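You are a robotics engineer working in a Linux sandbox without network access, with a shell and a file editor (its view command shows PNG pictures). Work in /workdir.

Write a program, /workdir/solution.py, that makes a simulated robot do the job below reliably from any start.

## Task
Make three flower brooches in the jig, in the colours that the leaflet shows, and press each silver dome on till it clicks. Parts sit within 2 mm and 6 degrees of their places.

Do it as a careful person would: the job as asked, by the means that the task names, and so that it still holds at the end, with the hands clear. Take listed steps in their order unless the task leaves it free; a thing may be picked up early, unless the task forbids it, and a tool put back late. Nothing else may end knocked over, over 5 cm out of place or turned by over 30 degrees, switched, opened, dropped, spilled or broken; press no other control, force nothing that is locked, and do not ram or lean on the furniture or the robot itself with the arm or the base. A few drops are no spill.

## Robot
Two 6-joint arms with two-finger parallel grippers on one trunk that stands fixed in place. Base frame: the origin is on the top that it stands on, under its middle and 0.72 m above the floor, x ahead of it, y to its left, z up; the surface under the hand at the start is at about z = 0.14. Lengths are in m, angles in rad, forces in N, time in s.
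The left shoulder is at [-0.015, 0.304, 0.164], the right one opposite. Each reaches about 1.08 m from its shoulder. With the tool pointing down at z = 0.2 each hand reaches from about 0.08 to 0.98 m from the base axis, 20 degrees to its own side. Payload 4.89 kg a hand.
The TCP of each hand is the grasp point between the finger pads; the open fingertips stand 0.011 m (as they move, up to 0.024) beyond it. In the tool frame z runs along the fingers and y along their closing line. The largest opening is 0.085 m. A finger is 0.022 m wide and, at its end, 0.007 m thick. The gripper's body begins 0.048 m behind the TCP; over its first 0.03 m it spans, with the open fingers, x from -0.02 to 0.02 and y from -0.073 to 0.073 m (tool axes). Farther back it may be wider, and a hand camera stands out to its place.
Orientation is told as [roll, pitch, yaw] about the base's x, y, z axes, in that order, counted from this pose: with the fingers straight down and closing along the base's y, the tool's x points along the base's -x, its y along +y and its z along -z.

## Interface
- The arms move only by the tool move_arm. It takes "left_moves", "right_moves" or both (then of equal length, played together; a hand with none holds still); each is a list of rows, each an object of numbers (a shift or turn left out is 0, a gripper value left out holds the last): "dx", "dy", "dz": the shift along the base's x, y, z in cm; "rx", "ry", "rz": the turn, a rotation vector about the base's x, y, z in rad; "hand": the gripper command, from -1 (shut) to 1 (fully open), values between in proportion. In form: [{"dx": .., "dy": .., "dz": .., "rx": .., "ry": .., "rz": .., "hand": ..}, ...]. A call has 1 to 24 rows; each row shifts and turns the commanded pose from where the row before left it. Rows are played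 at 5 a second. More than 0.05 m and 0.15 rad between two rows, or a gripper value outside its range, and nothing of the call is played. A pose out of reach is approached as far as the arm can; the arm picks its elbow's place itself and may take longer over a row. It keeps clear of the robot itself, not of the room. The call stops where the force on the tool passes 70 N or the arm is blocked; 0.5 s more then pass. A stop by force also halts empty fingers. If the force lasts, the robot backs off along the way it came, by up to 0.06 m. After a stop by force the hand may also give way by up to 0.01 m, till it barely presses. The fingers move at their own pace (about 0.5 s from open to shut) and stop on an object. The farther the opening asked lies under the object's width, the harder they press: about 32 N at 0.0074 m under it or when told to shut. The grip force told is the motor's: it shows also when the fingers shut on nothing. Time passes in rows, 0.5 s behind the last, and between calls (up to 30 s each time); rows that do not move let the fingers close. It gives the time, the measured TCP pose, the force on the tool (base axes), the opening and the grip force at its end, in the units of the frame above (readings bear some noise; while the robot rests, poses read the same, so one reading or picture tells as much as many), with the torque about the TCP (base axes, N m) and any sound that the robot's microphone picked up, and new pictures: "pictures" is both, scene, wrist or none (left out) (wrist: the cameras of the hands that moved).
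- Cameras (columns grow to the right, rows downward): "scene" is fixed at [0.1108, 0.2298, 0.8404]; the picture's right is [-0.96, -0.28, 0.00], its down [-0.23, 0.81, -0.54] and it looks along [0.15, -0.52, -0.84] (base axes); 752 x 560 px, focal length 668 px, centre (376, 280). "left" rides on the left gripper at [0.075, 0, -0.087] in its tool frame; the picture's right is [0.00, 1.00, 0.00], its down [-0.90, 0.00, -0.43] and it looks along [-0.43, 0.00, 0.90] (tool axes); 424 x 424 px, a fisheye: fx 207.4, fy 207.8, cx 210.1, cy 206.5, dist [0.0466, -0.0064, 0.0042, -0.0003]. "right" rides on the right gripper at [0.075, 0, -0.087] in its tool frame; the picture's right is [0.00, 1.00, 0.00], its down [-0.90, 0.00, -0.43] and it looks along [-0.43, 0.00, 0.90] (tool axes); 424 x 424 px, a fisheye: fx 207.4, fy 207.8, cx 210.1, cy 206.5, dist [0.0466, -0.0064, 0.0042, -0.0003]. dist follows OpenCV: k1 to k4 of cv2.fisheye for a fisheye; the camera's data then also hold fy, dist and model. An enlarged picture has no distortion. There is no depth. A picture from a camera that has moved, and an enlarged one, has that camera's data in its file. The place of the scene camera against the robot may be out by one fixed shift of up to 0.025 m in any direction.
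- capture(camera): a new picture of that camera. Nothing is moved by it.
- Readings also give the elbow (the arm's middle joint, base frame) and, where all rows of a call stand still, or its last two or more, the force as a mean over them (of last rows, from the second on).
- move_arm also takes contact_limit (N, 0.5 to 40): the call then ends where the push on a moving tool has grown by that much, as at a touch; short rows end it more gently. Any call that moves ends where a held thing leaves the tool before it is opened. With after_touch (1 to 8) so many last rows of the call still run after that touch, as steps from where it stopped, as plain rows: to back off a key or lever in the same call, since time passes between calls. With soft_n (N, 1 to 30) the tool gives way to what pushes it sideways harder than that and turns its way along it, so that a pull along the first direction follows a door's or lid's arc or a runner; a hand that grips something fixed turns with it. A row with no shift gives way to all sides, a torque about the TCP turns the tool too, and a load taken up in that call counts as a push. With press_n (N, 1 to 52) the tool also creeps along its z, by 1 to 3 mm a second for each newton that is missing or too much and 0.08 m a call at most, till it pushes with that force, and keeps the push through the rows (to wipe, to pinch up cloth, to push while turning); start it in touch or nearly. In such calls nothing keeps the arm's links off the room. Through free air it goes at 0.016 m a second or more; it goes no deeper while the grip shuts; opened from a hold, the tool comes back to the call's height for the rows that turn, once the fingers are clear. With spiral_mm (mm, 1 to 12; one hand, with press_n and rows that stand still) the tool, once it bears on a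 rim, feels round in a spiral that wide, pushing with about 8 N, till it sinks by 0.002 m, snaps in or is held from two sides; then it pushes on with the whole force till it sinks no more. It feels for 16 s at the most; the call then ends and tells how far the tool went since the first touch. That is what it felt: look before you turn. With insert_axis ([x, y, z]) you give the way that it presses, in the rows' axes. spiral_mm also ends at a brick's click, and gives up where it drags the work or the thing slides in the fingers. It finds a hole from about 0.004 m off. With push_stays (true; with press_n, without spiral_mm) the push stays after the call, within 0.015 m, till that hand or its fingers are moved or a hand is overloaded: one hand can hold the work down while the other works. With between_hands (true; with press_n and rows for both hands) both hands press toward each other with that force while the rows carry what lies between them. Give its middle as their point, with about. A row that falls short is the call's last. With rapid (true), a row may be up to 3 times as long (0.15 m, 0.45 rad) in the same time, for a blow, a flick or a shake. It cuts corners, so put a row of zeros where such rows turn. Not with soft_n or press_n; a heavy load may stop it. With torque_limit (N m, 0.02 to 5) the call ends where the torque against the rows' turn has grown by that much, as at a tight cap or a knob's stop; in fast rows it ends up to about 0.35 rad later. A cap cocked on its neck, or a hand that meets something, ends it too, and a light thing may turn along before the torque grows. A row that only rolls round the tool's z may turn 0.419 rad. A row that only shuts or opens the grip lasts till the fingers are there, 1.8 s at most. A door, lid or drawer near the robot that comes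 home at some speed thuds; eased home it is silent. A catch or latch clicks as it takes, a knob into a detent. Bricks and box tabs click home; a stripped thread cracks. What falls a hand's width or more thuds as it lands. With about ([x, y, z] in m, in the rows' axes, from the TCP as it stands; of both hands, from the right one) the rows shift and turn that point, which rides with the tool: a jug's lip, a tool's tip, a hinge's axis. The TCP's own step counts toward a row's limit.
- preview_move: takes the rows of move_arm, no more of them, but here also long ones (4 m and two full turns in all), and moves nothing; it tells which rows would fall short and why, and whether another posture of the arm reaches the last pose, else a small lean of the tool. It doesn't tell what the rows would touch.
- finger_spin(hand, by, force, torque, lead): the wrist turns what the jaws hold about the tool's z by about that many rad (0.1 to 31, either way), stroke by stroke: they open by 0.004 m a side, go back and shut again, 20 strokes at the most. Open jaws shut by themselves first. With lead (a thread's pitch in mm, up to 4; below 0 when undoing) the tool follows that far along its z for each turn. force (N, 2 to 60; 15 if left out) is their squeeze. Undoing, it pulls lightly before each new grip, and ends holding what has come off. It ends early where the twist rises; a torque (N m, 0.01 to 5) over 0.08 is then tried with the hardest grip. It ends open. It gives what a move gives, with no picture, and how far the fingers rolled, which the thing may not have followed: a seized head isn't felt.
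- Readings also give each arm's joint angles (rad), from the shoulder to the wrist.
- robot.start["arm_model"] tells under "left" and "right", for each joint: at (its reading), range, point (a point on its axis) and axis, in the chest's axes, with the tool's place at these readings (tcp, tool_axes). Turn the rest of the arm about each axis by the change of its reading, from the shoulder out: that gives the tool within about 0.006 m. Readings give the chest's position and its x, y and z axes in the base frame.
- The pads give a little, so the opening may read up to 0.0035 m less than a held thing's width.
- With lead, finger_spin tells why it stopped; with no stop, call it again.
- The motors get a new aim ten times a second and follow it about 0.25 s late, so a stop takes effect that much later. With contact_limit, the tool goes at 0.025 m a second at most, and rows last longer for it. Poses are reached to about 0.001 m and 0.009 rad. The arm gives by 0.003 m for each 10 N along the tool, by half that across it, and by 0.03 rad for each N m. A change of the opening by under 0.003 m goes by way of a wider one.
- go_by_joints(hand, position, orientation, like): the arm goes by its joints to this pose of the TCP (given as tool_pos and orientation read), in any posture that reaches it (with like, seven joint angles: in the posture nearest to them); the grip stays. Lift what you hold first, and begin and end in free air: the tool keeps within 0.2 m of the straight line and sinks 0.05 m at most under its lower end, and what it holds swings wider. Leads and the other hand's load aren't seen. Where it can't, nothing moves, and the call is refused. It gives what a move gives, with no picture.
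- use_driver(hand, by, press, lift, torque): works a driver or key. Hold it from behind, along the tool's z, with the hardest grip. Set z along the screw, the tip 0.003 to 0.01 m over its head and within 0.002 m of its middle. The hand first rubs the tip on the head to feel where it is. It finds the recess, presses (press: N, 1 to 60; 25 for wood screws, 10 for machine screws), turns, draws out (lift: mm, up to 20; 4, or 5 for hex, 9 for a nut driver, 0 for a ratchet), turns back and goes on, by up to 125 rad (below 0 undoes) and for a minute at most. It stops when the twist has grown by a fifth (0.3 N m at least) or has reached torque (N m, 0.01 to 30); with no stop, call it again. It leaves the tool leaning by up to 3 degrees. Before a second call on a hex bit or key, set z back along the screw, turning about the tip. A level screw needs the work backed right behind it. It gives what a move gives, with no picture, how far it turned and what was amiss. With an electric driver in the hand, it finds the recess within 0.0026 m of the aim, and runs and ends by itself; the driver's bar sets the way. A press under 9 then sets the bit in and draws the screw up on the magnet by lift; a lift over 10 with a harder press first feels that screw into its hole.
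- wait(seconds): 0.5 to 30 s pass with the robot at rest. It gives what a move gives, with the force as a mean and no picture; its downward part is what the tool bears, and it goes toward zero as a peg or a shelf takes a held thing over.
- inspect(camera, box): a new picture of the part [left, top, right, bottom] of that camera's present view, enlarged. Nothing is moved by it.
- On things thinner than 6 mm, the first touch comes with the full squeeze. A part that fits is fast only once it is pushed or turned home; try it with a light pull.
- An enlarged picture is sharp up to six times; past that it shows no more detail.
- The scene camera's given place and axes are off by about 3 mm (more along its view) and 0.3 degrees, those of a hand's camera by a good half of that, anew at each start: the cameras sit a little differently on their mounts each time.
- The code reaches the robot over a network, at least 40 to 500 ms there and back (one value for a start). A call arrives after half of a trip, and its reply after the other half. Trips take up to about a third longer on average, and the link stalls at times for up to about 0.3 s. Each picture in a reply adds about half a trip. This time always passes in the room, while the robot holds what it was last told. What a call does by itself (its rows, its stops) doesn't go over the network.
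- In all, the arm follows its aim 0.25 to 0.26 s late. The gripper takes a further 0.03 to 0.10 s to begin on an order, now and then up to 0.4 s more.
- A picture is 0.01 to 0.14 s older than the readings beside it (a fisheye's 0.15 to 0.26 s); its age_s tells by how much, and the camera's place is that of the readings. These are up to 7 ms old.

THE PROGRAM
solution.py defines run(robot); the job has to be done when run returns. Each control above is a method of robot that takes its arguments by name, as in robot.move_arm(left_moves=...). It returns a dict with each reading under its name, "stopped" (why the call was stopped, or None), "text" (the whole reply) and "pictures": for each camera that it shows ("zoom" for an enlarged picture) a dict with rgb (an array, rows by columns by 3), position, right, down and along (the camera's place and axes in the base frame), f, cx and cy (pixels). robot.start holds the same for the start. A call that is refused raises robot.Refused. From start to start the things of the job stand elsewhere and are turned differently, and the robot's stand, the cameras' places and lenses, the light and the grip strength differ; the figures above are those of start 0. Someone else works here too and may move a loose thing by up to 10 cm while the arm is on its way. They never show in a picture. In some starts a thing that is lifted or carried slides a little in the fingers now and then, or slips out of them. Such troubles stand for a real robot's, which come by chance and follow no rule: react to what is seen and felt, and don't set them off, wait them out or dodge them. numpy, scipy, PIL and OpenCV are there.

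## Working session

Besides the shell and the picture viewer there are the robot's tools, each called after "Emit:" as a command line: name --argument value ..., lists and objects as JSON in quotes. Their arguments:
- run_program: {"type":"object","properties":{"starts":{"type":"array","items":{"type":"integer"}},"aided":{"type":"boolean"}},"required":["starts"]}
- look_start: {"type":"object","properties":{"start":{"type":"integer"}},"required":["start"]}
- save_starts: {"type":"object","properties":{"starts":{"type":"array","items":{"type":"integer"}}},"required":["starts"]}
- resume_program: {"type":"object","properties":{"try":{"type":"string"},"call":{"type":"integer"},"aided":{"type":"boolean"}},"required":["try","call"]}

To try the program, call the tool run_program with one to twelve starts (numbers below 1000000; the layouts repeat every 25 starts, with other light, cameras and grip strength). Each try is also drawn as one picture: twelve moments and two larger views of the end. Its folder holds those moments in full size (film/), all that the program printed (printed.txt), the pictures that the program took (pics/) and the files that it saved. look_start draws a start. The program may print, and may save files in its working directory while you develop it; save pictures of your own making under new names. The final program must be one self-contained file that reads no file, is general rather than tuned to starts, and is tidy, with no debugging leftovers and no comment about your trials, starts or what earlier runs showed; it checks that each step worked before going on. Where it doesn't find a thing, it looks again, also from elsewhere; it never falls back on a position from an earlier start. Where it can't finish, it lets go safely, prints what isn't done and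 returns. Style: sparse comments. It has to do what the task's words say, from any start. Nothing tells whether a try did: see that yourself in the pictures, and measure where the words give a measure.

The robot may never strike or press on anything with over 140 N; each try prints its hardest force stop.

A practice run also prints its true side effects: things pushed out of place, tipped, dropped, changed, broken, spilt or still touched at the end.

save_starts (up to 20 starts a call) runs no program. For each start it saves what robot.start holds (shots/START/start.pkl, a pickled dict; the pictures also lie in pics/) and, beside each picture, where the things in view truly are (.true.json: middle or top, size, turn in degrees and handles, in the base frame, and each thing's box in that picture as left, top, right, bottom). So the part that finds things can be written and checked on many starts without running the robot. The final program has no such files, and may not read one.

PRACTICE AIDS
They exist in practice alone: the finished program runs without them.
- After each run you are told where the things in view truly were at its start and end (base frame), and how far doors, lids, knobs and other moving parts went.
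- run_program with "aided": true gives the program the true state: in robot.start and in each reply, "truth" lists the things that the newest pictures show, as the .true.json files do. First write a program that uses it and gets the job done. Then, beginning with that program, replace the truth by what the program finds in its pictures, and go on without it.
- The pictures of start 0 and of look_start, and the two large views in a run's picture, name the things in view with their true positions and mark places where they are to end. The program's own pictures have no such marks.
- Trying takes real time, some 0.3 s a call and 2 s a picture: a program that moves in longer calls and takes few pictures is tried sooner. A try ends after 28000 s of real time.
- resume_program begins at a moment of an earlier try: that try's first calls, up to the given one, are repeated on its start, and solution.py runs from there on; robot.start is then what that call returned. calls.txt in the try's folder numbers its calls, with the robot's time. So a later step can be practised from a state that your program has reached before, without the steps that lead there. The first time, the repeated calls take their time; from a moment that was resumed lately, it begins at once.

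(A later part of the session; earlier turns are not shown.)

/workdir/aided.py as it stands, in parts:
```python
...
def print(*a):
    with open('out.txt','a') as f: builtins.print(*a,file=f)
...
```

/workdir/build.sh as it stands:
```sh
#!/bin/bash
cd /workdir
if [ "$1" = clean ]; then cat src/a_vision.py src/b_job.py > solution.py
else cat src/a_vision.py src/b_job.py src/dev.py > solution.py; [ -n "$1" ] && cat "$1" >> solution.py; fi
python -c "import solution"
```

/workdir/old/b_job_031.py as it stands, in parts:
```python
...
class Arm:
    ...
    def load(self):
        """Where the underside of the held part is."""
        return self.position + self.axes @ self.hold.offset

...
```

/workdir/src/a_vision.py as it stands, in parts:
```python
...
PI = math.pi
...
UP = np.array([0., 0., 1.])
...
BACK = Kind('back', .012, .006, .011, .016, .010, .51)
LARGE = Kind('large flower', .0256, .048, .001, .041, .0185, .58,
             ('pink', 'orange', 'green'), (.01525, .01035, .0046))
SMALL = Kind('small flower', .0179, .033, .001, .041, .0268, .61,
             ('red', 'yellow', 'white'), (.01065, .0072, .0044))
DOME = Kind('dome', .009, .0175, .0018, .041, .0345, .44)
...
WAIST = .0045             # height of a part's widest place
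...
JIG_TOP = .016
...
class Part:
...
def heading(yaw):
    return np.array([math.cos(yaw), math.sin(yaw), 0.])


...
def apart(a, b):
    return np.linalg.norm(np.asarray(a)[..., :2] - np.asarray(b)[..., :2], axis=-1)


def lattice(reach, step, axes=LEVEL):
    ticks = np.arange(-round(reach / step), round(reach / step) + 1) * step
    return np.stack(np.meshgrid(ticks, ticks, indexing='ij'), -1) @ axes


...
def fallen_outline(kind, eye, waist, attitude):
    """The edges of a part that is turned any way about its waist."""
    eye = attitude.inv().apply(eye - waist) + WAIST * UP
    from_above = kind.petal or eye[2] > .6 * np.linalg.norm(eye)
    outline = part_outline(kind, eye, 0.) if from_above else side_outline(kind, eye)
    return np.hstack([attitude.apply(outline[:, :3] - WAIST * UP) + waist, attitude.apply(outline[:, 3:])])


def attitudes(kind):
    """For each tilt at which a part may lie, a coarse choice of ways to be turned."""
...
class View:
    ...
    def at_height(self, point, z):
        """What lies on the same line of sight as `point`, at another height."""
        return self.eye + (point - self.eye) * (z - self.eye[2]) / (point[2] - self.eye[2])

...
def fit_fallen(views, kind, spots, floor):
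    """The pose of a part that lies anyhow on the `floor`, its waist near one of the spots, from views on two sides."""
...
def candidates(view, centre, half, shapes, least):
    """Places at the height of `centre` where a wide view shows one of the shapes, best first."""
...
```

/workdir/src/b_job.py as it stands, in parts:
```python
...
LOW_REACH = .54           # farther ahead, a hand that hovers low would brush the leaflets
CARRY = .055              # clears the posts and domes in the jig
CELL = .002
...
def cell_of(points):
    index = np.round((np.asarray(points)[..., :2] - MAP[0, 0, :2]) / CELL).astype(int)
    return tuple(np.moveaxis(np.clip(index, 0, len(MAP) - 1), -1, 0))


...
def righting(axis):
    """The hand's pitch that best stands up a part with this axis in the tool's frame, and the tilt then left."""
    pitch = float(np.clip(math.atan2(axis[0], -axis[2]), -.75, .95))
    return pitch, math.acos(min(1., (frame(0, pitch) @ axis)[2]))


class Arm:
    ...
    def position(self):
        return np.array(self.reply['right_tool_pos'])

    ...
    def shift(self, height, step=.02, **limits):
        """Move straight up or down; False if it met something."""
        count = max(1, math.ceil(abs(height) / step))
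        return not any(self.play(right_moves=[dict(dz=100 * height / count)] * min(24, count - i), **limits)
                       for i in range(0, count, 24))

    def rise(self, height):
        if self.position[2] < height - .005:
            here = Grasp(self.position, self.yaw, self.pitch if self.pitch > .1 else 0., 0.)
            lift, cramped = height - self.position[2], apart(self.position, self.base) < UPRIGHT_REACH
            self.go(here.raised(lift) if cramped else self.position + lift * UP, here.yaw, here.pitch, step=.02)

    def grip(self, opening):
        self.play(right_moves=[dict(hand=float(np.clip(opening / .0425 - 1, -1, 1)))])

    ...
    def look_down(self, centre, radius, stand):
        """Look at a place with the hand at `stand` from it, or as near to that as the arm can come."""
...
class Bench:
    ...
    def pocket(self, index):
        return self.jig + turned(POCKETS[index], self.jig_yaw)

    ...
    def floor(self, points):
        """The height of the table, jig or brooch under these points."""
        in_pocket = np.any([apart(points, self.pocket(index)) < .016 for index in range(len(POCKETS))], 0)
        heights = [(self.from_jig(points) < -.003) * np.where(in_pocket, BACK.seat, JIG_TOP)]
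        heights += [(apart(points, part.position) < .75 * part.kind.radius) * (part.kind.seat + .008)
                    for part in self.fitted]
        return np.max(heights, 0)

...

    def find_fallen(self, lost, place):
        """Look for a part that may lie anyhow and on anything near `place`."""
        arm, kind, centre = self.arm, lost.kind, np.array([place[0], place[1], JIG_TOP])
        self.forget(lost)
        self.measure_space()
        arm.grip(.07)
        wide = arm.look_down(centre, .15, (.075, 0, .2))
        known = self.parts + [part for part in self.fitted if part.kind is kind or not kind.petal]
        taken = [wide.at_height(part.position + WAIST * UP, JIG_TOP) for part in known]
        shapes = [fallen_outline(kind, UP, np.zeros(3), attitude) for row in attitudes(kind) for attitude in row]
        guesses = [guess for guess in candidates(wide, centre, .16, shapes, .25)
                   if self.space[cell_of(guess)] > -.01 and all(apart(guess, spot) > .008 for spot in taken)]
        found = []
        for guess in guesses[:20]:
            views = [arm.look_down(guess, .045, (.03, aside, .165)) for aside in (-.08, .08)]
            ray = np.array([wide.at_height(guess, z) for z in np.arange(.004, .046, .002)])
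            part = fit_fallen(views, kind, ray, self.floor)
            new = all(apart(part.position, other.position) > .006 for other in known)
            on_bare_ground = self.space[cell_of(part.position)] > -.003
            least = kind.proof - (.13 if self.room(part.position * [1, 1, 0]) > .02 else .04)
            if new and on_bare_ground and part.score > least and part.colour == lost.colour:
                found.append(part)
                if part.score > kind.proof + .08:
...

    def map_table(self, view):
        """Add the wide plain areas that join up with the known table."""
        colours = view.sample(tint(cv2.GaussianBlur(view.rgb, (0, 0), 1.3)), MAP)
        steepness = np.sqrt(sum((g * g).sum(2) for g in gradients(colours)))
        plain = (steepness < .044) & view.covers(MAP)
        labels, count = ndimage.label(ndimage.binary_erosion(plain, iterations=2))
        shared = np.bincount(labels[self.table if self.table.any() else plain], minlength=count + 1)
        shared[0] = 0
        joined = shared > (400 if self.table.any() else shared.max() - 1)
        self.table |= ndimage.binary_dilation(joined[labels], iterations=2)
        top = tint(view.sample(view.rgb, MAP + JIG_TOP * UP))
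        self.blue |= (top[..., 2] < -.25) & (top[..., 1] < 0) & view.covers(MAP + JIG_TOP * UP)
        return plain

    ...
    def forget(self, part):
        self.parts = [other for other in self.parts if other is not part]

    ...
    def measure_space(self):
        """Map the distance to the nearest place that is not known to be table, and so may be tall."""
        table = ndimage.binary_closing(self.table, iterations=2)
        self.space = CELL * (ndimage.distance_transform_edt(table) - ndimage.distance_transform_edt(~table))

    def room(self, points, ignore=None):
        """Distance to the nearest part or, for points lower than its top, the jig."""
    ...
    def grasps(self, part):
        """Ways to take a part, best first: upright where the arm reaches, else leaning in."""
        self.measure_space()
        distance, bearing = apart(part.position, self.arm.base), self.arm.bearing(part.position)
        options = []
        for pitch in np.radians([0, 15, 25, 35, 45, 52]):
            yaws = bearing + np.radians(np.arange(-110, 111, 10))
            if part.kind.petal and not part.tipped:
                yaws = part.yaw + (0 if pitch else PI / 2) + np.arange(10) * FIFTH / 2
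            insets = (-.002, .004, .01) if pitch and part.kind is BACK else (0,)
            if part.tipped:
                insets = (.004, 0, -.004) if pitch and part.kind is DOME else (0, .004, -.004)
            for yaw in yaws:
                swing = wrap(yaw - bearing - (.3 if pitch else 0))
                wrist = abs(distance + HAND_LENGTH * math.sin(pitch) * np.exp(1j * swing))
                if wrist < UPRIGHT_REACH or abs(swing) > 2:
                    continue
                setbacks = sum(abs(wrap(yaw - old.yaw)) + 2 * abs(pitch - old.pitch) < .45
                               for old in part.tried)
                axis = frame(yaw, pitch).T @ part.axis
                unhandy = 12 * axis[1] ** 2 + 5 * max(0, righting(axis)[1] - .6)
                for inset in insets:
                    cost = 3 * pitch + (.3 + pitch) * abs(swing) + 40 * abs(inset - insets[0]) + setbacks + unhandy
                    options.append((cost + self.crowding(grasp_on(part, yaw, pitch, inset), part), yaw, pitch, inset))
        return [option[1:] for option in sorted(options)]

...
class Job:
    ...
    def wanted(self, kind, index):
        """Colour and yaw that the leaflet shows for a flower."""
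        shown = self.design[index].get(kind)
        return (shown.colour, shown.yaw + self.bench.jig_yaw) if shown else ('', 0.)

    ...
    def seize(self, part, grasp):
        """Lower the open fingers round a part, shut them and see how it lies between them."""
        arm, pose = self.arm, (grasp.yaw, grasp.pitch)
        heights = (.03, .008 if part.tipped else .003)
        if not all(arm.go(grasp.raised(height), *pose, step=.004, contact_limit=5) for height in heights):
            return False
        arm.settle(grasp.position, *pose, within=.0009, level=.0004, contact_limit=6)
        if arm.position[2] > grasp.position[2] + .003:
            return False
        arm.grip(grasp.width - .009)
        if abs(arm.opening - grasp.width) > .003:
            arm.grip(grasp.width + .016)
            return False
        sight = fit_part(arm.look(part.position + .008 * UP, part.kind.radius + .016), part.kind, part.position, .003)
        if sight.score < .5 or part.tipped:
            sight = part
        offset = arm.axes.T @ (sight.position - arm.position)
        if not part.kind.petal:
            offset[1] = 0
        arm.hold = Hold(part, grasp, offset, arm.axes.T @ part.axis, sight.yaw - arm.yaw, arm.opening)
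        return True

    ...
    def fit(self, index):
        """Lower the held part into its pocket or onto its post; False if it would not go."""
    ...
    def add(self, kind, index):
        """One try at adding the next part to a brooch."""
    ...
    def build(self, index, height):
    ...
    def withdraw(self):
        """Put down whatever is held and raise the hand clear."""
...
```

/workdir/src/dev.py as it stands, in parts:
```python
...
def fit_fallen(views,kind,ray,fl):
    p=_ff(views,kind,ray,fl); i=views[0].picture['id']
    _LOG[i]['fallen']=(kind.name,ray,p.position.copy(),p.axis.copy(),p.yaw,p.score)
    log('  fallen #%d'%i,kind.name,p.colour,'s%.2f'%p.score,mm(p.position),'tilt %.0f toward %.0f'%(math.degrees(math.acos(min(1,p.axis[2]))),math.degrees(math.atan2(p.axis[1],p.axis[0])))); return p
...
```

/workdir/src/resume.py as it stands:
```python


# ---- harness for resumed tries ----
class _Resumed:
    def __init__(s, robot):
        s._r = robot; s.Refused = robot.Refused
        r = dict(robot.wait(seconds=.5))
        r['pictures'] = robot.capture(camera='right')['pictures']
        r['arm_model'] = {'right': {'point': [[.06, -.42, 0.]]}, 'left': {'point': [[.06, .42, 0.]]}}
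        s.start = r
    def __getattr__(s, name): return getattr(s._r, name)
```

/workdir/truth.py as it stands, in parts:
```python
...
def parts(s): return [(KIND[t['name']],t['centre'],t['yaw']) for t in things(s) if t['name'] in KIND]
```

```bash
cd /workdir && python - <<'EOF'
s=open('src/b_job.py').read()
def rep(a,b):
    global s
    assert s.count(a)==1,a
    s=s.replace(a,b)
old=s[s.index("    def find_fallen(self, lost, place):"):s.index("    def map_table(self, view):")]
rep(old,'''    def fallen_sightings(self, kind, centre, aside, checked):
        """Close fits of whatever a wide view shows near `centre` that might be a fallen part of this kind."""
        wide = self.arm.look_down(centre + [0, aside, 0], .15, (.075, 0, .2))
        known = self.parts + [part for part in self.fitted if part.kind is kind or not kind.petal]
        taken = [wide.at_height(part.position + WAIST * UP, JIG_TOP) for part in known] + checked
        shapes = [fallen_outline(kind, UP, np.zeros(3), attitude) for row in attitudes(kind) for attitude in row]
        guesses = [guess for guess in candidates(wide, centre + [0, aside, 0], .16, shapes, .25)
                   if self.space[cell_of(guess)] > -.01 and all(apart(guess, spot) > .008 for spot in taken)]
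        for guess in guesses[:20]:
            checked.append(guess)
            ray = np.array([wide.at_height(guess, z) for z in np.arange(.004, .046, .002)])
            spots = (ray[:, None, None] + lattice(.018, .0012)).reshape(-1, 3)
            height = spots[:, 2] - self.floor(spots)
            free = np.all([apart(spots, part.position) > .009 for part in known], 0)
            spots = spots[free & (height > .001) & (height < kind.radius + .004)]
            views = [self.arm.look_down(guess, .045, (.03, side, .165)) for side in (-.08, .08)]
            part = fit_fallen(views, kind, spots, self.floor)
            new = all(apart(part.position, other.position) > .006 for other in known)
            least = kind.proof - (.13 if self.room(part.position * [1, 1, 0]) > .02 else .02)
            if new and part.score > least and self.space[cell_of(part.position)] > -.003:
                yield part

    def find_fallen(self, lost, place):
        """Look for a part that may lie anyhow and on anything near `place`."""
        self.forget(lost)
        self.measure_space()
        self.arm.grip(.07)
        found, checked = [], []
        for aside in (0, -.11, .11):
            for part in self.fallen_sightings(lost.kind, np.array([*place[:2], JIG_TOP]), aside, checked):
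                if part.colour == lost.colour:
                    found.append(part)
                    if part.score > lost.kind.proof + .08:
                        break
            if found:
                part = max(found, key=lambda fit: fit.score)
                if part.mislaid:
                    part.tried = lost.tried
                else:
                    part.position[2], part.axis = 0, UP
                self.parts.append(part)
                return

''')
rep('''        for pitch in np.radians([0, 15, 25, 35, 45, 52]):''','''        for pitch in np.radians([0, 15, 25, 35, 45, 52] + [60, 67] * int(distance < .11)):''')
rep('''                    cost = 3 * pitch + (.3 + pitch) * abs(swing) + 40 * abs(inset - insets[0]) + setbacks + unhandy
''','''                    cost = 3 * pitch + (.3 + pitch) * abs(swing) + 40 * abs(inset - insets[0]) + setbacks + unhandy
                    cost += 30 * max(0, pitch - .92)
''')
rep('''        if arm.position[2] > grasp.position[2] + .003:
            return False
''','''        if arm.position[2] > grasp.position[2] + .003:
            return False
        for _ in range(3):
            if arm.position[2] < grasp.position[2] - .0005:
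                arm.shift(grasp.position[2] - arm.position[2])
''')
open('src/b_job.py','w').write(s)
d=open('src/dev.py').read()
d=d.replace("_LOG[i]['fallen']=(kind.name,ray,","_LOG[i]['fallen']=(kind.name,ray.mean(0),")
open('src/dev.py','w').write(d)
EOF
cat > /tmp/probe.py <<'EOF'

_prep=Job.prepare
def _prepare(s):
    s.arm.rise(.16); _prep(s); b=s.bench
    for i in range(3):
        b.stacks[i]=[Part(k,b.pocket(i)+k.seat*UP,0.,1.,s.wanted(k,i)[0]) for k in (BACK,LARGE)]
Job.prepare=_prepare
def _assemble(s): s.build(0,3)
Job.assemble=_assemble
_run2=run
def run(robot): _run2(_Resumed(robot))
EOF
cat src/a_vision.py src/b_job.py src/dev.py src/resume.py /tmp/probe.py > solution.py; python -c "import solution"
```

```text
(no output)
```

Emit:
resume_program --try "037_start8418" --call 242

```text
start 8418: the program ran to its end; ended at 808 s after 389 calls; force stops 0; side effects: none; picture: runs/044_start8418/film.png
truly, at the start (base frame, m): brooch back middle [0.484, -0.244, 0.016], turned -73.0 degrees; large flower button middle [0.242, -0.097, 0.004], turned -168.0 degrees; small flower button middle [0.243, -0.467, 0.004], turned 75.0 degrees; brooch back middle [0.304, -0.002, 0.016], turned -14.0 degrees; large flower button middle [0.483, -0.409, 0.004], turned -25.0 degrees; small flower button middle [0.125, -0.315, 0.004], turned -8.0 degrees; brooch back middle [0.317, -0.42, 0.016], turned 89.0 degrees; large flower button middle [0.381, -0.04, 0.004], turned -8.0 degrees; small flower button middle [0.187, -0.346, 0.004], turned 60.0 degrees; centre dome middle [0.447, -0.061, 0.006], turned -102.0 degrees; centre dome middle [0.165, -0.455, 0.006], turned 90.0 degrees; centre dome middle [0.161, -0.257, 0.006],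 turned 133.0 degrees; top chest drawer middle [0.473, -0.87, 0.014], slid to 0.0 (shut 0.0, open 0.313); hand vacuum middle [0.63, -0.869, 0.216], turned -86.0 degrees; thumb nut middle [0.41, 0.1, 0.008], turned -180.0 degrees; thumb nut middle [0.335, 0.1, 0.008], turned -180.0 degrees
truly, at the end (base frame, m): brooch back middle [0.335, -0.254, 0.026], turned -79.0 degrees; large flower button middle [0.333, -0.179, 0.023], turned 126.0 degrees; small flower button middle [0.243, -0.467, 0.004], turned 75.0 degrees; brooch back middle [0.334, -0.18, 0.026], turned -74.0 degrees; large flower button middle [0.335, -0.255, 0.023], turned -89.0 degrees; small flower button middle [0.125, -0.315, 0.004], turned -8.0 degrees; brooch back middle [0.334, -0.33, 0.026], turned 84.0 degrees; large flower button middle [0.334, -0.331, 0.023], turned -90.0 degrees; small flower button middle [0.128, -0.372, 0.004], turned 68.0 degrees; centre dome middle [0.447, -0.061, 0.006], turned -102.0 degrees; centre dome middle [0.165, -0.455, 0.006], turned 90.0 degrees; centre dome middle [0.161, -0.257, 0.006], turned 133.0 degrees; brooch jig middle [0.327, -0.255, 0.008], turned -90.0 degrees; brooch leaflet middle [0.629, -0.331, 0.133], turned -89.0 degrees; press bridge middle [0.42, 0.525, 0.01], turned -90.0 degrees; ram plate middle [0.335, 0.525, 0.006], turned -90.0 degrees
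truly, parts that move: top chest drawer slides from 0 (shut) to 313 (open) mm: 0 at the start, 0 to 0 on the way, 0 at the end
The brooches are not done: its small flower could not be fitted.
calls 387 pics 130 cpu 44 layers [2, 2, 2]
```

```bash
cd /workdir && grep -A22 -m1 "===== small" runs/044_start8418/out.txt | cut -c1-190; grep -c preview runs/044_start8418/out.txt; grep "pick_up" runs/044_start8418/out.txt | head -6
```

```text
 486.8 c57 > add ===== small flower 0
 486.8 c57 > pick_up ('small flower', 'yellow', [129.3, -372.4, 0.0], 'd0.084')
 486.8 c58     preview right hand would fall short: row 9, 10, 11 (row 9: the arm would meet the robot's body; short by 0.0
 486.8 c59     preview right hand would fall short: row 8, 9, 10 (row 8: the arm would meet the robot's body; short by 0.01
 486.8 c60     preview right hand would fall short: row 9, 10, 11 (row 9: the arm would meet the robot's body; short by 0.0
 486.8 c61     preview right hand would fall short: row 9, 10 (row 9: the arm would meet the robot's body; short by 0.017 m
 486.8 c62     preview right hand would fall short: row 8, 9, 10 (row 8: the arm would meet the robot's body; short by 0.01
 486.8 c63     preview right hand would fall short: row 10, 11 (row 10: the arm would meet the robot's body; short by 0.019
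 486.8 c64     preview right hand would fall short: row 10, 11 (row 10: the arm would meet the robot's body; short by 0.007
 486.8 c65     preview right hand would fall short: row 9, 10, 11, 12 (row 9: the arm would meet the robot's body; short by
 486.8 c66     preview right hand would fall short: row 9, 10 (row 9: the arm would meet the robot's body; short by 0.016 m
 486.8 c67     preview right hand would fall short: row 10, 11, 12 (row 10: the arm would meet the robot's body; short by 0
 486.8 c67 < pick_up FAIL
 486.8 c67 > add ===== small flower 0
 486.8 c67 > scan ([80.0, -100.0], 0.27)
 496.5 c70   id #40 [-45.0, -12.0] [0.23, 0.14, 0.2, 0.23] ->
 496.5 c71   id #41 [18.0, -15.0] [0.2, 0.2, 0.3, 0.25] ->
 496.5 c71 > scan ([300.0, -400.0], 0.27)
 503.3 c74   id #43 [131.0, -371.0] [0.27, 0.17, 0.67, 0.47] -> small flower yellow
 503.3 c74 > pick_up ('small flower', 'yellow', [130.0, -370.7, 0.0], 'd0.086')
 503.3 c75     preview right hand would fall short: row 7, 8, 9 (row 7: the arm would meet the robot's body; short by 0.025
 503.3 c76     preview right hand would fall short: row 6, 7, 8 (row 6: the arm would meet the robot's body; short by 0.011
 503.3 c77     preview right hand would fall short: row 7, 8, 9 (row 7: the arm would meet the robot's body; short by 0.012
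200
 486.8 c57 > pick_up ('small flower', 'yellow', [129.3, -372.4, 0.0], 'd0.084')
 486.8 c67 < pick_up FAIL
 503.3 c74 > pick_up ('small flower', 'yellow', [130.0, -370.7, 0.0], 'd0.086')
 503.3 c84 < pick_up FAIL
 518.9 c90 > pick_up ('small flower', 'yellow', [130.1, -370.7, 0.0], 'd0.086')
 518.9 c100 < pick_up FAIL
```

```bash
cd /workdir && for f in old/b_job_ctx_pre_final.py old/b_job_031.py; do echo "== $f"; grep -A16 "^def grasp_on" $f | head -20; done; python - <<'EOF'
import glob,json,numpy as np
D=[]
for f in glob.glob('shots/*/pics/*scene.true.json')+glob.glob('shots/*/pics/*right.true.json')+glob.glob('shots/*/pics/*left.true.json'):
    T=json.load(open(f)); T=T['things'] if isinstance(T,dict) else T
    for t in T:
        if any(k in t['name'] for k in('flower','dome','brooch back')): D.append((round(float(np.hypot(t['centre'][0]-.06,t['centre'][1]+.42)),3),t['name'],int(f.split('/')[1])%25))
print(sorted(set(D))[:25])
EOF
```

```text
== old/b_job_ctx_pre_final.py
def grasp_on(part, yaw, pitch=0., inset=0.):
    """An upright hand takes a flower along a petal, a leaning one across the two widest petals."""
    kind, ahead, side = part.kind, heading(yaw), heading(yaw + PI / 2)
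    centre, width = part.position + kind.tips * part.axis + inset * ahead, kind.width
    if part.tipped:
        centre, width = part.position + WAIST * part.axis, width if kind.petal else 2 * kind.radius
        centre[2] = max(centre[2] - .007, .001)
    elif kind.petal:
        petals = np.array([kind.petal[0] * heading(part.yaw + i * FIFTH) for i in range(5)])
        left, right = petals[np.argmax(petals @ side)], petals[np.argmin(petals @ side)]
        width = (left - right) @ side + 2 * kind.petal[1]
        centre = centre + ((left + right) / 2 if pitch else side * ((left + right) @ side) / 2)
    if pitch:
        centre = centre + .004 * math.tan(PI / 4 - pitch) * ahead
    lowest_corner = [-.011 if pitch else 0, 0, tip_length(width)]
    return Grasp(centre - frame(yaw, pitch) @ lowest_corner, yaw, pitch, width)

== old/b_job_031.py
def grasp_on(part, yaw, pitch=0., inset=0.):
    """An upright hand takes a flower along a petal, a leaning one across the two widest petals."""
    kind, ahead, side = part.kind, heading(yaw), heading(yaw + PI / 2)
    centre, width = part.position + kind.tips * part.axis + inset * ahead, kind.width
    if part.tipped:
        centre, width = part.position + WAIST * part.axis, width if kind.petal else 2 * kind.radius
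        centre[2] = max(centre[2] - .007, .001)
    elif kind.petal:
        petals = np.array([kind.petal[0] * heading(part.yaw + i * FIFTH) for i in range(5)])
        left, right = petals[np.argmax(petals @ side)], petals[np.argmin(petals @ side)]
        width = (left - right) @ side + 2 * kind.petal[1]
        centre = centre + ((left + right) / 2 if pitch else side * ((left + right) @ side) / 2)
    if pitch:
        centre = centre + .004 * math.tan(PI / 4 - pitch) * ahead
    lowest_corner = [-.011 if pitch else 0, 0, tip_length(width)]
    return Grasp(centre - frame(yaw, pitch) @ lowest_corner, yaw, pitch, width)

[(0.108, 'brooch back', 13), (0.111, 'centre dome', 18), (0.112, 'centre dome', 21), (0.113, 'small flower button', 17), (0.114, 'large flower button', 24), (0.115, 'small flower button', 2), (0.117, 'brooch back', 12), (0.117, 'small flower button', 16), (0.12, 'small flower button', 19), (0.121, 'brooch back', 8), (0.123, 'small flower button', 18), (0.126, 'small flower button', 12), (0.13, 'centre dome', 22), (0.135, 'large flower button', 2), (0.138, 'centre dome', 16), (0.139, 'large flower button', 1), (0.142, 'brooch back', 0), (0.143, 'large flower button', 4), (0.143, 'small flower button', 3), (0.146, 'large flower button', 22), (0.147, 'small flower button', 14), (0.147, 'small flower button', 18), (0.149, 'brooch back', 23), (0.149, 'small flower button', 13), (0.15, 'brooch back', 17)]
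```

```bash
cd /workdir && python - <<'EOF'
s=open('src/b_job.py').read()
def rep(a,b):
    global s
    assert s.count(a)==1,a
    s=s.replace(a,b)
rep('''    """An upright hand takes a flower along a petal, a leaning one across the two widest petals."""
    kind, ahead, side = part.kind, heading(yaw), heading(yaw + PI / 2)
    centre, width = part.position + kind.tips * part.axis + inset * ahead, kind.width
''','''    """An upright hand takes a flower along a petal, a leaning one across the widest petals beyond `inset`."""
    kind, ahead, side = part.kind, heading(yaw), heading(yaw + PI / 2)
    centre, width = part.position + kind.tips * part.axis, kind.width
''')
rep('''        left, right = petals[np.argmax''','''        if inset:
            petals = petals[petals @ ahead > inset]
        left, right = petals[np.argmax''')
rep('''side * ((left + right) @ side) / 2)
''','''side * ((left + right) @ side) / 2)
    else:
        centre = centre + inset * ahead
''')
rep('''        options = []
        for pitch in np.radians([0, 15, 25, 35, 45, 52] + [60, 67] * int(distance < .11)):''','''        options, at_base = [], distance < .105
        for pitch in np.radians([0, 15, 25, 35, 45, 52, 60, 67][:8 if at_base else 6]):''')
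rep('''            insets = (-.002, .004, .01) if pitch and part.kind is BACK else (0,)
            if part.tipped:
                insets = (.004, 0, -.004) if pitch and part.kind is DOME else (0, .004, -.004)
''','''            insets = (0, .006) if at_base else (0,)
            if pitch and part.kind is BACK and not part.tipped:
                insets = (-.002, .004, .01)
''')
open('src/b_job.py','w').write(s)
EOF
cat > /tmp/probe.py <<'EOF'

_prep=Job.prepare
def _prepare(s):
    s.arm.rise(.16); _prep(s); b=s.bench
    for i in range(3):
        b.stacks[i]=[Part(k,b.pocket(i)+k.seat*UP,0.,1.,s.wanted(k,i)[0]) for k in (BACK,LARGE)]
Job.prepare=_prepare
def _assemble(s):
    for _ in range(5):
        if len(s.bench.stacks[0])<3:
            try: s.add(SMALL,0)
            except (Lost,Blocked): s.withdraw()
Job.assemble=_assemble
_run2=run
def run(robot): _run2(_Resumed(robot))
EOF
cat src/a_vision.py src/b_job.py src/dev.py src/resume.py /tmp/probe.py > solution.py; python -c "import solution"
```

```text
(no output)
```

Emit:
resume_program --try "037_start8418" --call 242

```text
start 8418: the program ran to its end; ended at 613 s after 138 calls; force stops 0; side effects: none; picture: runs/045_start8418/film.png
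truly, at the start (base frame, m): brooch back middle [0.484, -0.244, 0.016], turned -73.0 degrees; large flower button middle [0.242, -0.097, 0.004], turned -168.0 degrees; small flower button middle [0.243, -0.467, 0.004], turned 75.0 degrees; brooch back middle [0.304, -0.002, 0.016], turned -14.0 degrees; large flower button middle [0.483, -0.409, 0.004], turned -25.0 degrees; small flower button middle [0.125, -0.315, 0.004], turned -8.0 degrees; brooch back middle [0.317, -0.42, 0.016], turned 89.0 degrees; large flower button middle [0.381, -0.04, 0.004], turned -8.0 degrees; small flower button middle [0.187, -0.346, 0.004], turned 60.0 degrees; centre dome middle [0.447, -0.061, 0.006], turned -102.0 degrees; centre dome middle [0.165, -0.455, 0.006], turned 90.0 degrees; centre dome middle [0.161, -0.257, 0.006], turned 133.0 degrees; top chest drawer middle [0.473, -0.87, 0.014], slid to 0.0 (shut 0.0, open 0.313); hand vacuum middle [0.63, -0.869, 0.216], turned -86.0 degrees; thumb nut middle [0.41, 0.1, 0.008], turned -180.0 degrees; thumb nut middle [0.335, 0.1, 0.008], turned -180.0 degrees
truly, at the end (base frame, m): brooch back middle [0.335, -0.254, 0.026], turned -79.0 degrees; large flower button middle [0.333, -0.179, 0.023], turned 126.0 degrees; small flower button middle [0.243, -0.467, 0.004], turned 75.0 degrees; brooch back middle [0.334, -0.18, 0.026], turned -74.0 degrees; large flower button middle [0.335, -0.255, 0.023], turned -89.0 degrees; small flower button middle [0.125, -0.315, 0.004], turned -8.0 degrees; brooch back middle [0.335, -0.33, 0.026], turned 83.0 degrees; large flower button middle [0.335, -0.331, 0.023], turned -91.0 degrees; small flower button middle [0.336, -0.329, 0.031], turned 54.0 degrees; centre dome middle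 [0.447, -0.061, 0.006], turned -102.0 degrees; centre dome middle [0.165, -0.455, 0.006], turned 90.0 degrees; centre dome middle [0.161, -0.257, 0.006], turned 133.0 degrees; brooch jig middle [0.327, -0.255, 0.008], turned -90.0 degrees; brooch leaflet middle [0.629, -0.331, 0.133], turned -89.0 degrees; press bridge middle [0.42, 0.525, 0.01], turned -90.0 degrees; ram plate middle [0.335, 0.525, 0.006], turned -90.0 degrees
truly, parts that move: top chest drawer slides from 0 (shut) to 313 (open) mm: 0 at the start, 0 to 0 on the way, 0 at the end
calls 136 pics 52 cpu 14 layers [3, 2, 2]
```

```bash
cd /workdir && d=$(ls -d runs/045*); grep -A90 -m1 "===== small" $d/out.txt | grep -v "  id #" | cut -c1-200
```

```text
 488.4 c60 > add ===== small flower 0
 488.4 c60 > pick_up ('small flower', 'yellow', [129.0, -372.2, 0.0], 'd0.084')
 488.4 c61     preview right hand would fall short: row 9, 10, 11 (row 9: the arm would meet the robot's body; short by 0.0
 488.4 c62     preview right hand would fall short: row 8, 9, 10 (row 8: the arm would meet the robot's body; short by 0.01
 488.4 c63     preview right hand would fall short: row 9, 10, 11 (row 9: the arm would meet the robot's body; short by 0.0
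 488.4 c64     preview right hand would fall short: row 9, 10 (row 9: the arm would meet the robot's body; short by 0.012 m
 488.4 c65     preview right hand would fall short: row 9, 10, 11 (row 9: the arm would meet the robot's body; short by 0.0
 488.4 c66     preview right hand would fall short: row 9, 10 (row 9: the arm would meet the robot's body; short by 0.017 m
 488.4 c67     preview right hand would fall short: row 10, 11 (row 10: the arm would meet the robot's body; short by 0.019
 488.4 c68     preview right hand would fall short: row 10 (row 10: the arm would meet the robot's body; short by 0.02 m an
 488.4 c69     preview right hand would fall short: row 9, 10 (row 9: the arm would meet the robot's body; short by 0.019 m
 488.4 c70     preview right hand would fall short: row 8, 9, 10 (row 8: the arm would meet the robot's body; short by 0.01
 488.4 c71     preview right hand would fall short: row 10, 11 (row 10: the arm would meet the robot's body; short by 0.019
 488.4 c72     preview right hand would fall short: row 9, 10 (row 9: the arm would meet the robot's body; short by 0.008 m
 488.4 c73     preview right hand would fall short: row 10, 11 (row 10: the arm would meet the robot's body; short by 0.01 
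 513.9 c79   fit pick_up #42 small flower yellow s0.60 at [129.1, -371.1, 0.0] d [0.1, 1.1, 0.0] yaw 13.4
 517.6 c80 > scan ([129.0, -372.2], 0.2)
 520.7 c84 < pick_up FAIL
 520.7 c84 > add ===== small flower 0
 520.7 c84 > pick_up ('small flower', 'yellow', [130.2, -370.5, 0.0], 'd0.086')
 520.7 c85     preview right hand would fall short: row 7, 8, 9 (row 7: the arm would meet the robot's body; short by 0.025
 520.7 c86     preview right hand would fall short: row 6, 7, 8 (row 6: the arm would meet the robot's body; short by 0.012
 520.7 c87     preview right hand would fall short: row 7, 8, 9 (row 7: the arm would meet the robot's body; short by 0.013
 520.7 c88     preview right hand would fall short: row 7, 8 (row 7: the arm would meet the robot's body; short by 0.01 m a
 520.7 c89     preview right hand would fall short: row 7, 8, 9 (row 7: the arm would meet the robot's body; short by 0.012
 520.7 c90     preview right hand would fall short: row 7, 8 (row 7: the arm would meet the robot's body; short by 0.017 m 
 520.7 c91     preview right hand would fall short: row 7, 8, 9 (row 7: the arm would meet the robot's body; short by 0.003
 541.2 c97   fit pick_up #46 small flower yellow s0.64 at [129.2, -371.3, 0.0] d [-1.0, -0.8, 0.0] yaw 14.3
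 541.2 c97 > seize (392, 60, [148.2, -359.3, 22.4], 'crowd 0.54')
 552.7 c102   fit seize #47 small flower yellow s0.40 at [127.7, -371.8, 0.0] d [-1.5, -0.5, 0.0] yaw 14.3
 552.7 c102 < seize (True, [148.2, -358.9, 22.1], 0.0265, [-7.8, -0.3, 30.7])
 552.7 c103     ! go [153.8, -354.7, 28.2] [-0.8, 0.0, 0.2] 0.0265 ["right hand out of reach, approached as far as the arm can: row 1 (row 1: the arm would meet the robot's body; short by 0.011 m and 
 554.8 c103 > set_down 
 560.1 c106     ! <genexpr> [216.0, -147.1, 22.4] [-0.4, 0.5, 1.2] 0.0265 []
 563.1 c106   let go at [211.0, -169.2, 0.2] [-0.4, 0.5, 1.2]
 566.9 c108 > add ===== small flower 0
 566.9 c108 > pick_up ('small flower', 'yellow', [211.0, -169.2, 0.0], 'd0.293')
 571.8 c112   fit pick_up #48 small flower yellow s0.77 at [210.6, -171.2, 0.0] d [-0.4, -2.0, 0.0] yaw -13.4
 571.8 c112 > seize (419, 0, [211.5, -171.7, 24.1], 'crowd 0.00')
 580.6 c117   fit seize #49 small flower yellow s0.67 at [210.8, -172.0, 0.0] d [0.2, -0.8, 0.0] yaw -13.4
 580.6 c117 < seize (True, [211.0, -171.5, 24.1], 0.0331, [0.7, -0.0, 24.1])
 583.1 c118 > fit 
 587.1 c121   jig [-0.3, -0.4] s0.44
 587.1 c121   fit track #50 small flower yellow s0.56 at [335.0, -326.7, 50.3] d [-0.0, 1.3, 1.1] yaw 1.4
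 599.0 c129     ! <genexpr> [335.3, -330.8, 50.7] [-0.3, 0.6, 1.0] 0.0331 []
 603.8 c130   let go at [334.7, -329.5, 26.7] [-0.1, 0.2, 0.5]
 605.2 c131 > sits 
 607.9 c134   jig [-0.1, -0.3] s0.58
 607.9 c134   fit sits #51 small flower yellow s0.86 at [335.6, -329.6, 26.8] d [0.7, -0.2, 0.0] yaw -0.9
 607.9 c134   fit sits #51 large flower green s0.81 at [335.8, -329.6, 18.5] d [0.9, -0.2, 0.0] yaw -1.6
 607.9 c134   fit sits #51 small flower yellow s0.86 at [335.6, -329.6, 26.8] d [0.7, -0.2, 0.0] yaw -0.9
```

```bash
cd /workdir && cat > /tmp/probe.py <<'EOF'

_prep=Job.prepare
def _prepare(s):
    s.arm.rise(.16); _prep(s); b=s.bench
    for i in range(2):
        b.stacks[i]=[Part(k,b.pocket(i)+k.seat*UP,0.,1.,s.wanted(k,i)[0]) for k in (BACK,)]
Job.prepare=_prepare
def _assemble(s):
    s.bench.find_fallen(Part(BACK,s.bench.pocket(2),0,1),s.bench.pocket(2))
    for _ in range(5):
        if len(s.bench.stacks[2])<1:
            try: s.add(BACK,2)
            except (Lost,Blocked): s.withdraw()
Job.assemble=_assemble
_run2=run
def run(robot): _run2(_Resumed(robot))
EOF
cat src/a_vision.py src/b_job.py src/dev.py src/resume.py /tmp/probe.py > solution.py; python -c "import solution"
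```

```text
(no output)
```

Emit:
resume_program --try "037_start8023" --call 152

```text
start 8023: the program ran to its end; ended at 339 s after 127 calls; force stops 0; side effects: none; picture: runs/046_start8023/film.png
truly, at the start (base frame, m): brooch back middle [0.454, -0.361, 0.016], turned 68.0 degrees; large flower button middle [0.172, -0.195, 0.004], turned -122.0 degrees; small flower button middle [0.217, -0.473, 0.004], turned -179.0 degrees; brooch back middle [0.47, -0.236, 0.016], turned -80.0 degrees; large flower button middle [0.375, -0.019, 0.004], turned -100.0 degrees; small flower button middle [0.402, -0.281, 0.004], turned 37.0 degrees; brooch back middle [0.148, -0.3, 0.016], turned -26.0 degrees; large flower button middle [0.26, 0.03, 0.004], turned 35.0 degrees; small flower button middle [0.43, -0.484, 0.004], turned 43.0 degrees; centre dome middle [0.344, -0.441, 0.006], turned -27.0 degrees; centre dome middle [0.453, -0.428, 0.006], turned -37.0 degrees; centre dome middle [0.408, 0.042, 0.006], turned -21.0 degrees; thumb nut middle [0.41, 0.1, 0.008], turned -180.0 degrees; press spindle middle [0.425, 0.195, 0.044], turned -180.0 degrees; top chest drawer middle [0.473, -0.87, 0.014], slid to 0.0 (shut 0.0, open 0.313); thumb nut middle [0.335, 0.1, 0.008], turned -180.0 degrees
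truly, at the end (base frame, m): brooch back middle [0.334, -0.329, 0.026], turned 59.0 degrees; large flower button middle [0.172, -0.195, 0.004], turned -122.0 degrees; small flower button middle [0.217, -0.473, 0.004], turned -179.0 degrees; brooch back middle [0.334, -0.255, 0.026], turned -104.0 degrees; large flower button middle [0.375, -0.019, 0.004], turned -100.0 degrees; small flower button middle [0.402, -0.281, 0.004], turned 37.0 degrees; brooch back middle [0.335, -0.179, 0.026], turned 30.0 degrees; large flower button middle [0.26, 0.03, 0.004], turned 35.0 degrees; small flower button middle [0.43, -0.484, 0.004], turned 43.0 degrees; centre dome middle [0.344, -0.441, 0.006], turned -27.0 degrees; centre dome middle [0.453, -0.428, 0.006], turned -37.0 degrees; centre dome middle [0.408, 0.042, 0.006], turned -21.0 degrees; brooch jig middle [0.327, -0.255, 0.008], turned -90.0 degrees; brooch leaflet middle [0.619, -0.255, 0.133], turned -90.0 degrees; press bridge middle [0.42, 0.525, 0.01], turned -90.0 degrees; ram plate middle [0.335, 0.525, 0.006], turned -90.0 degrees
truly, parts that move: top chest drawer slides from 0 (shut) to 313 (open) mm: 0 at the start, 0 to 0 on the way, 0 at the end
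calls 125 pics 60 cpu 61 layers [1, 1, 1]
```

```bash
cd /workdir && d=$(ls -d runs/046*); grep -A90 -m1 "> find_fallen" $d/out.txt | grep -v "  id #" | cut -c1-200
```

```text
 219.0 c61 > find_fallen ('back', '', [334.9, -180.1])
 226.1 c68   fallen #46 back  s0.39 [337.1, -179.0, 7.0] tilt 21 toward -138
 240.4 c72   fallen #48 back  s0.60 [325.0, -159.1, 28.4] tilt 114 toward 165
 240.4 c72 < find_fallen 10
 240.4 c72 > add ===== back 2
 240.4 c72 > pick_up ('back', '', [325.0, -159.1, 28.4], 'd0.372')
 254.9 c75 > seize (-15, 0, [321.1, -158.0, 43.4], 'crowd 0.00')
 262.1 c81   fit seize #50 back  s0.09 at [323.3, -160.2, 28.4] d [-1.7, -1.1, 0.0] 
 262.1 c81 < seize (True, [321.6, -158.3, 43.5], 0.0234, [-3.5, 0.0, 15.1])
 263.5 c82 > set_down 
 267.1 c84     ! go [282.9, -60.1, 23.0] [0.0, 0.5, 0.7] 0.0234 []
 270.8 c85     ! <genexpr> [283.1, -60.0, 22.9] [0.1, 0.8, 0.8] 0.0234 []
 271.9 c85   let go at [280.4, -69.9, 11.3] [0.1, 0.8, 0.8]
 274.0 c87 > find_fallen ('back', '', [280.0, -70.0])
 283.7 c95   fallen #52 back  s0.37 [337.0, -179.2, 6.7] tilt 23 toward -147
 297.7 c99   fallen #54 back  s0.62 [282.9, -57.2, -1.5] tilt 1 toward 121
 297.7 c99 < find_fallen 10
 297.7 c99 > add ===== back 2
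 297.7 c99 > pick_up ('back', '', [282.9, -57.2, 0.0], 'd0.426')
 312.8 c103   fit pick_up #56 back  s0.60 at [282.0, -57.4, 0.0] d [-0.9, -0.2, 0.0] 
 312.8 c103 > seize (58, 0, [282.0, -57.4, 35.1], 'crowd 0.00')
 319.7 c109   fit seize #57 back  s0.38 at [282.9, -58.1, 0.0] d [0.9, -0.7, 0.0] 
 319.7 c109 < seize (True, [282.4, -57.8, 35.3], 0.0061, [0.2, 0.0, 35.3])
 321.0 c110 > fit 
 324.3 c113   jig [-1.3, 1.1] s0.62
 329.1 c117     ! <genexpr> [333.2, -180.0, 45.5] [0.1, 0.2, -0.2] 0.0061 []
 332.4 c119   let go at [334.1, -179.3, 9.8] [-1.1, -2.0, 0.6]
 333.4 c120 > sits 
 335.4 c123   jig [1.1, 0.3] s0.78
 335.4 c123   fit sits #59 back  s0.68 at [336.4, -179.2, 10.0] d [0.4, 0.6, 0.0] 
```

```bash
cd /workdir && python - <<'EOF'
s=open('src/b_job.py').read()
def rep(a,b):
    global s
    assert s.count(a)==1,a
    s=s.replace(a,b)
rep('''    def fallen_sightings(self, kind, centre, aside, checked):
        """Close fits of whatever a wide view shows near `centre` that might be a fallen part of this kind."""
        wide = self.arm.look_down(centre + [0, aside, 0], .15, (.075, 0, .2))
''','''    def fallen_sightings(self, kind, centre, checked):
        """The parts of this kind that close views find where a wide view of `centre` hints at one."""
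        wide = self.arm.look_down(centre, .15, (.075, 0, .2))
''')
rep("candidates(wide, centre + [0, aside, 0], .16, shapes, .25)","candidates(wide, centre, .16, shapes, .25)")
rep("lattice(.018, .0012)).reshape","lattice(.01 if kind.petal else .018, .0012)).reshape")
rep("(.03, side, .165)) for side in (-.08, .08)]","(.03, aside, .165)) for aside in (-.08, .08)]")
rep("self.fallen_sightings(lost.kind, np.array([*place[:2], JIG_TOP]), aside, checked)","self.fallen_sightings(lost.kind, np.array([place[0], place[1] + aside, JIG_TOP]), checked)")
rep('''        options, at_base = [], distance < .105
        for pitch in np.radians([0, 15, 25, 35, 45, 52, 60, 67][:8 if at_base else 6]):''','''        options, at_base = [], distance < .105
        for pitch in np.radians(LEANS + FLAT_LEANS if at_base else LEANS):''')
rep('''                unhandy = 12 * axis[1] ** 2 + 5 * max(0, righting(axis)[1] - .6)
''','''                unhandy = 12 * axis[1] ** 2 + 5 * max(0, righting(axis)[1] - .6) + 30 * max(0, pitch - .92)
''')
rep('''                    cost += 30 * max(0, pitch - .92)
''','')
rep('''CARRY = .055 ''','''LEANS = (0, 15, 25, 35, 45, 52)
FLAT_LEANS = (60, 67)     # a last resort for a part that lies against the arm's base
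CARRY = .055 ''')
rep('''        for _ in range(3):
            if arm.position[2] < grasp.position[2] - .0005:
''','''        for _ in range(3):    # too low, the fingertips would strike the table as they shut
            if arm.position[2] < grasp.position[2] - .0005:
''')
open('src/b_job.py','w').write(s)
EOF
./build.sh clean; diff old/solution_clean_036.py solution.py; awk 'length>120' solution.py; python -m pyflakes solution.py 2>/dev/null; md5sum solution.py; cp solution.py old/solution_clean_047.py
```

```text
283,284c283,284
< def fit_fallen(views, kind, ray, floor):
<     """The pose of a part that lies anyhow on the `floor`, along a row of points, from views on two sides."""
---
> def fit_fallen(views, kind, spots, floor):
>     """The pose of a part that lies anyhow on the `floor`, its waist near one of the spots, from views on two sides."""
292,293c292
<     middle, seeds, fits = ray.mean(0), [], []
<     shifts = (ray[:, None, None] - middle + lattice(.008, .001)).reshape(-1, 3)
---
>     middle, seeds, fits = spots.mean(0), [], []
295,296c294,295
<         scores = np.array([support(middle, choice, shifts, .0007) for choice in choices])
<         seeds += [(choices[i], middle + shifts[scores[i].argmax()]) for i in np.argsort(-scores.max(1))[:3]]
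---
>         scores = np.array([support(middle, choice, spots - middle, .0007) for choice in choices])
>         seeds += [(choices[i], spots[scores[i].argmax()]) for i in np.argsort(-scores.max(1))[:3]]
421a421,422
> LEANS = (0, 15, 25, 35, 45, 52)
> FLAT_LEANS = (60, 67)     # a last resort for a part that lies against the arm's base
488c489
<     """An upright hand takes a flower along a petal, a leaning one across the two widest petals."""
---
>     """An upright hand takes a flower along a petal, a leaning one across the widest petals beyond `inset`."""
490c491
<     centre, width = part.position + kind.tips * part.axis + inset * ahead, kind.width
---
>     centre, width = part.position + kind.tips * part.axis, kind.width
495a497,498
>         if inset:
>             petals = petals[petals @ ahead > inset]
498a502,503
>     else:
>         centre = centre + inset * ahead
709,715c714,716
<     def find_fallen(self, lost, place):
<         """Look for a part that may lie anyhow and on anything near `place`."""
<         arm, kind, centre = self.arm, lost.kind, np.array([place[0], place[1], JIG_TOP])
<         self.forget(lost)
<         self.measure_space()
<         arm.grip(.07)
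<         wide = arm.look_down(centre, .15, (.075, 0, .2))
---
>     def fallen_sightings(self, kind, centre, checked):
>         """The parts of this kind that close views find where a wide view of `centre` hints at one."""
>         wide = self.arm.look_down(centre, .15, (.075, 0, .2))
717c718
<         taken = [wide.at_height(part.position + WAIST * UP, JIG_TOP) for part in known]
---
>         taken = [wide.at_height(part.position + WAIST * UP, JIG_TOP) for part in known] + checked
721d721
<         found = []
723c723
<             views = [arm.look_down(guess, .045, (.03, aside, .165)) for aside in (-.08, .08)]
---
>             checked.append(guess)
725c725,730
<             part = fit_fallen(views, kind, ray, self.floor)
---
>             spots = (ray[:, None, None] + lattice(.01 if kind.petal else .018, .0012)).reshape(-1, 3)
>             height = spots[:, 2] - self.floor(spots)
>             free = np.all([apart(spots, part.position) > .009 for part in known], 0)
>             spots = spots[free & (height > .001) & (height < kind.radius + .004)]
>             views = [self.arm.look_down(guess, .045, (.03, aside, .165)) for aside in (-.08, .08)]
>             part = fit_fallen(views, kind, spots, self.floor)
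727,739c732,755
<             on_bare_ground = self.space[cell_of(part.position)] > -.003
<             least = kind.proof - (.13 if self.room(part.position * [1, 1, 0]) > .02 else .04)
<             if new and on_bare_ground and part.score > least and part.colour == lost.colour:
<                 found.append(part)
<                 if part.score > kind.proof + .08:
<                     break
<         if found:
<             part = max(found, key=lambda fit: fit.score)
<             if part.mislaid:
<                 part.tried = lost.tried
<             else:
<                 part.position[2], part.axis = 0, UP
<             self.parts.append(part)
---
>             least = kind.proof - (.13 if self.room(part.position * [1, 1, 0]) > .02 else .02)
>             if new and part.score > least and self.space[cell_of(part.position)] > -.003:
>                 yield part
> 
>     def find_fallen(self, lost, place):
>         """Look for a part that may lie anyhow and on anything near `place`."""
>         self.forget(lost)
>         self.measure_space()
>         self.arm.grip(.07)
>         found, checked = [], []
>         for aside in (0, -.11, .11):
>             for part in self.fallen_sightings(lost.kind, np.array([place[0], place[1] + aside, JIG_TOP]), checked):
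>                 if part.colour == lost.colour:
>                     found.append(part)
>                     if part.score > lost.kind.proof + .08:
>                         break
>             if found:
>                 part = max(found, key=lambda fit: fit.score)
>                 if part.mislaid:
>                     part.tried = lost.tried
>                 else:
>                     part.position[2], part.axis = 0, UP
>                 self.parts.append(part)
>                 return
841,842c857,858
<         options = []
<         for pitch in np.radians([0, 15, 25, 35, 45, 52]):
---
>         options, at_base = [], distance < .105
>         for pitch in np.radians(LEANS + FLAT_LEANS if at_base else LEANS):
846,848c862,864
<             insets = (-.002, .004, .01) if pitch and part.kind is BACK else (0,)
<             if part.tipped:
<                 insets = (.004, 0, -.004) if pitch and part.kind is DOME else (0, .004, -.004)
---
>             insets = (0, .006) if at_base else (0,)
>             if pitch and part.kind is BACK and not part.tipped:
>                 insets = (-.002, .004, .01)
857c873
<                 unhandy = 12 * axis[1] ** 2 + 5 * max(0, righting(axis)[1] - .6)
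---
>                 unhandy = 12 * axis[1] ** 2 + 5 * max(0, righting(axis)[1] - .6) + 30 * max(0, pitch - .92)
978a995,997
>         for _ in range(3):    # too low, the fingertips would strike the table as they shut
>             if arm.position[2] < grasp.position[2] - .0005:
>                 arm.shift(grasp.position[2] - arm.position[2])
ac8f005b0078125432cd72c5e7e6ec30  solution.py
```

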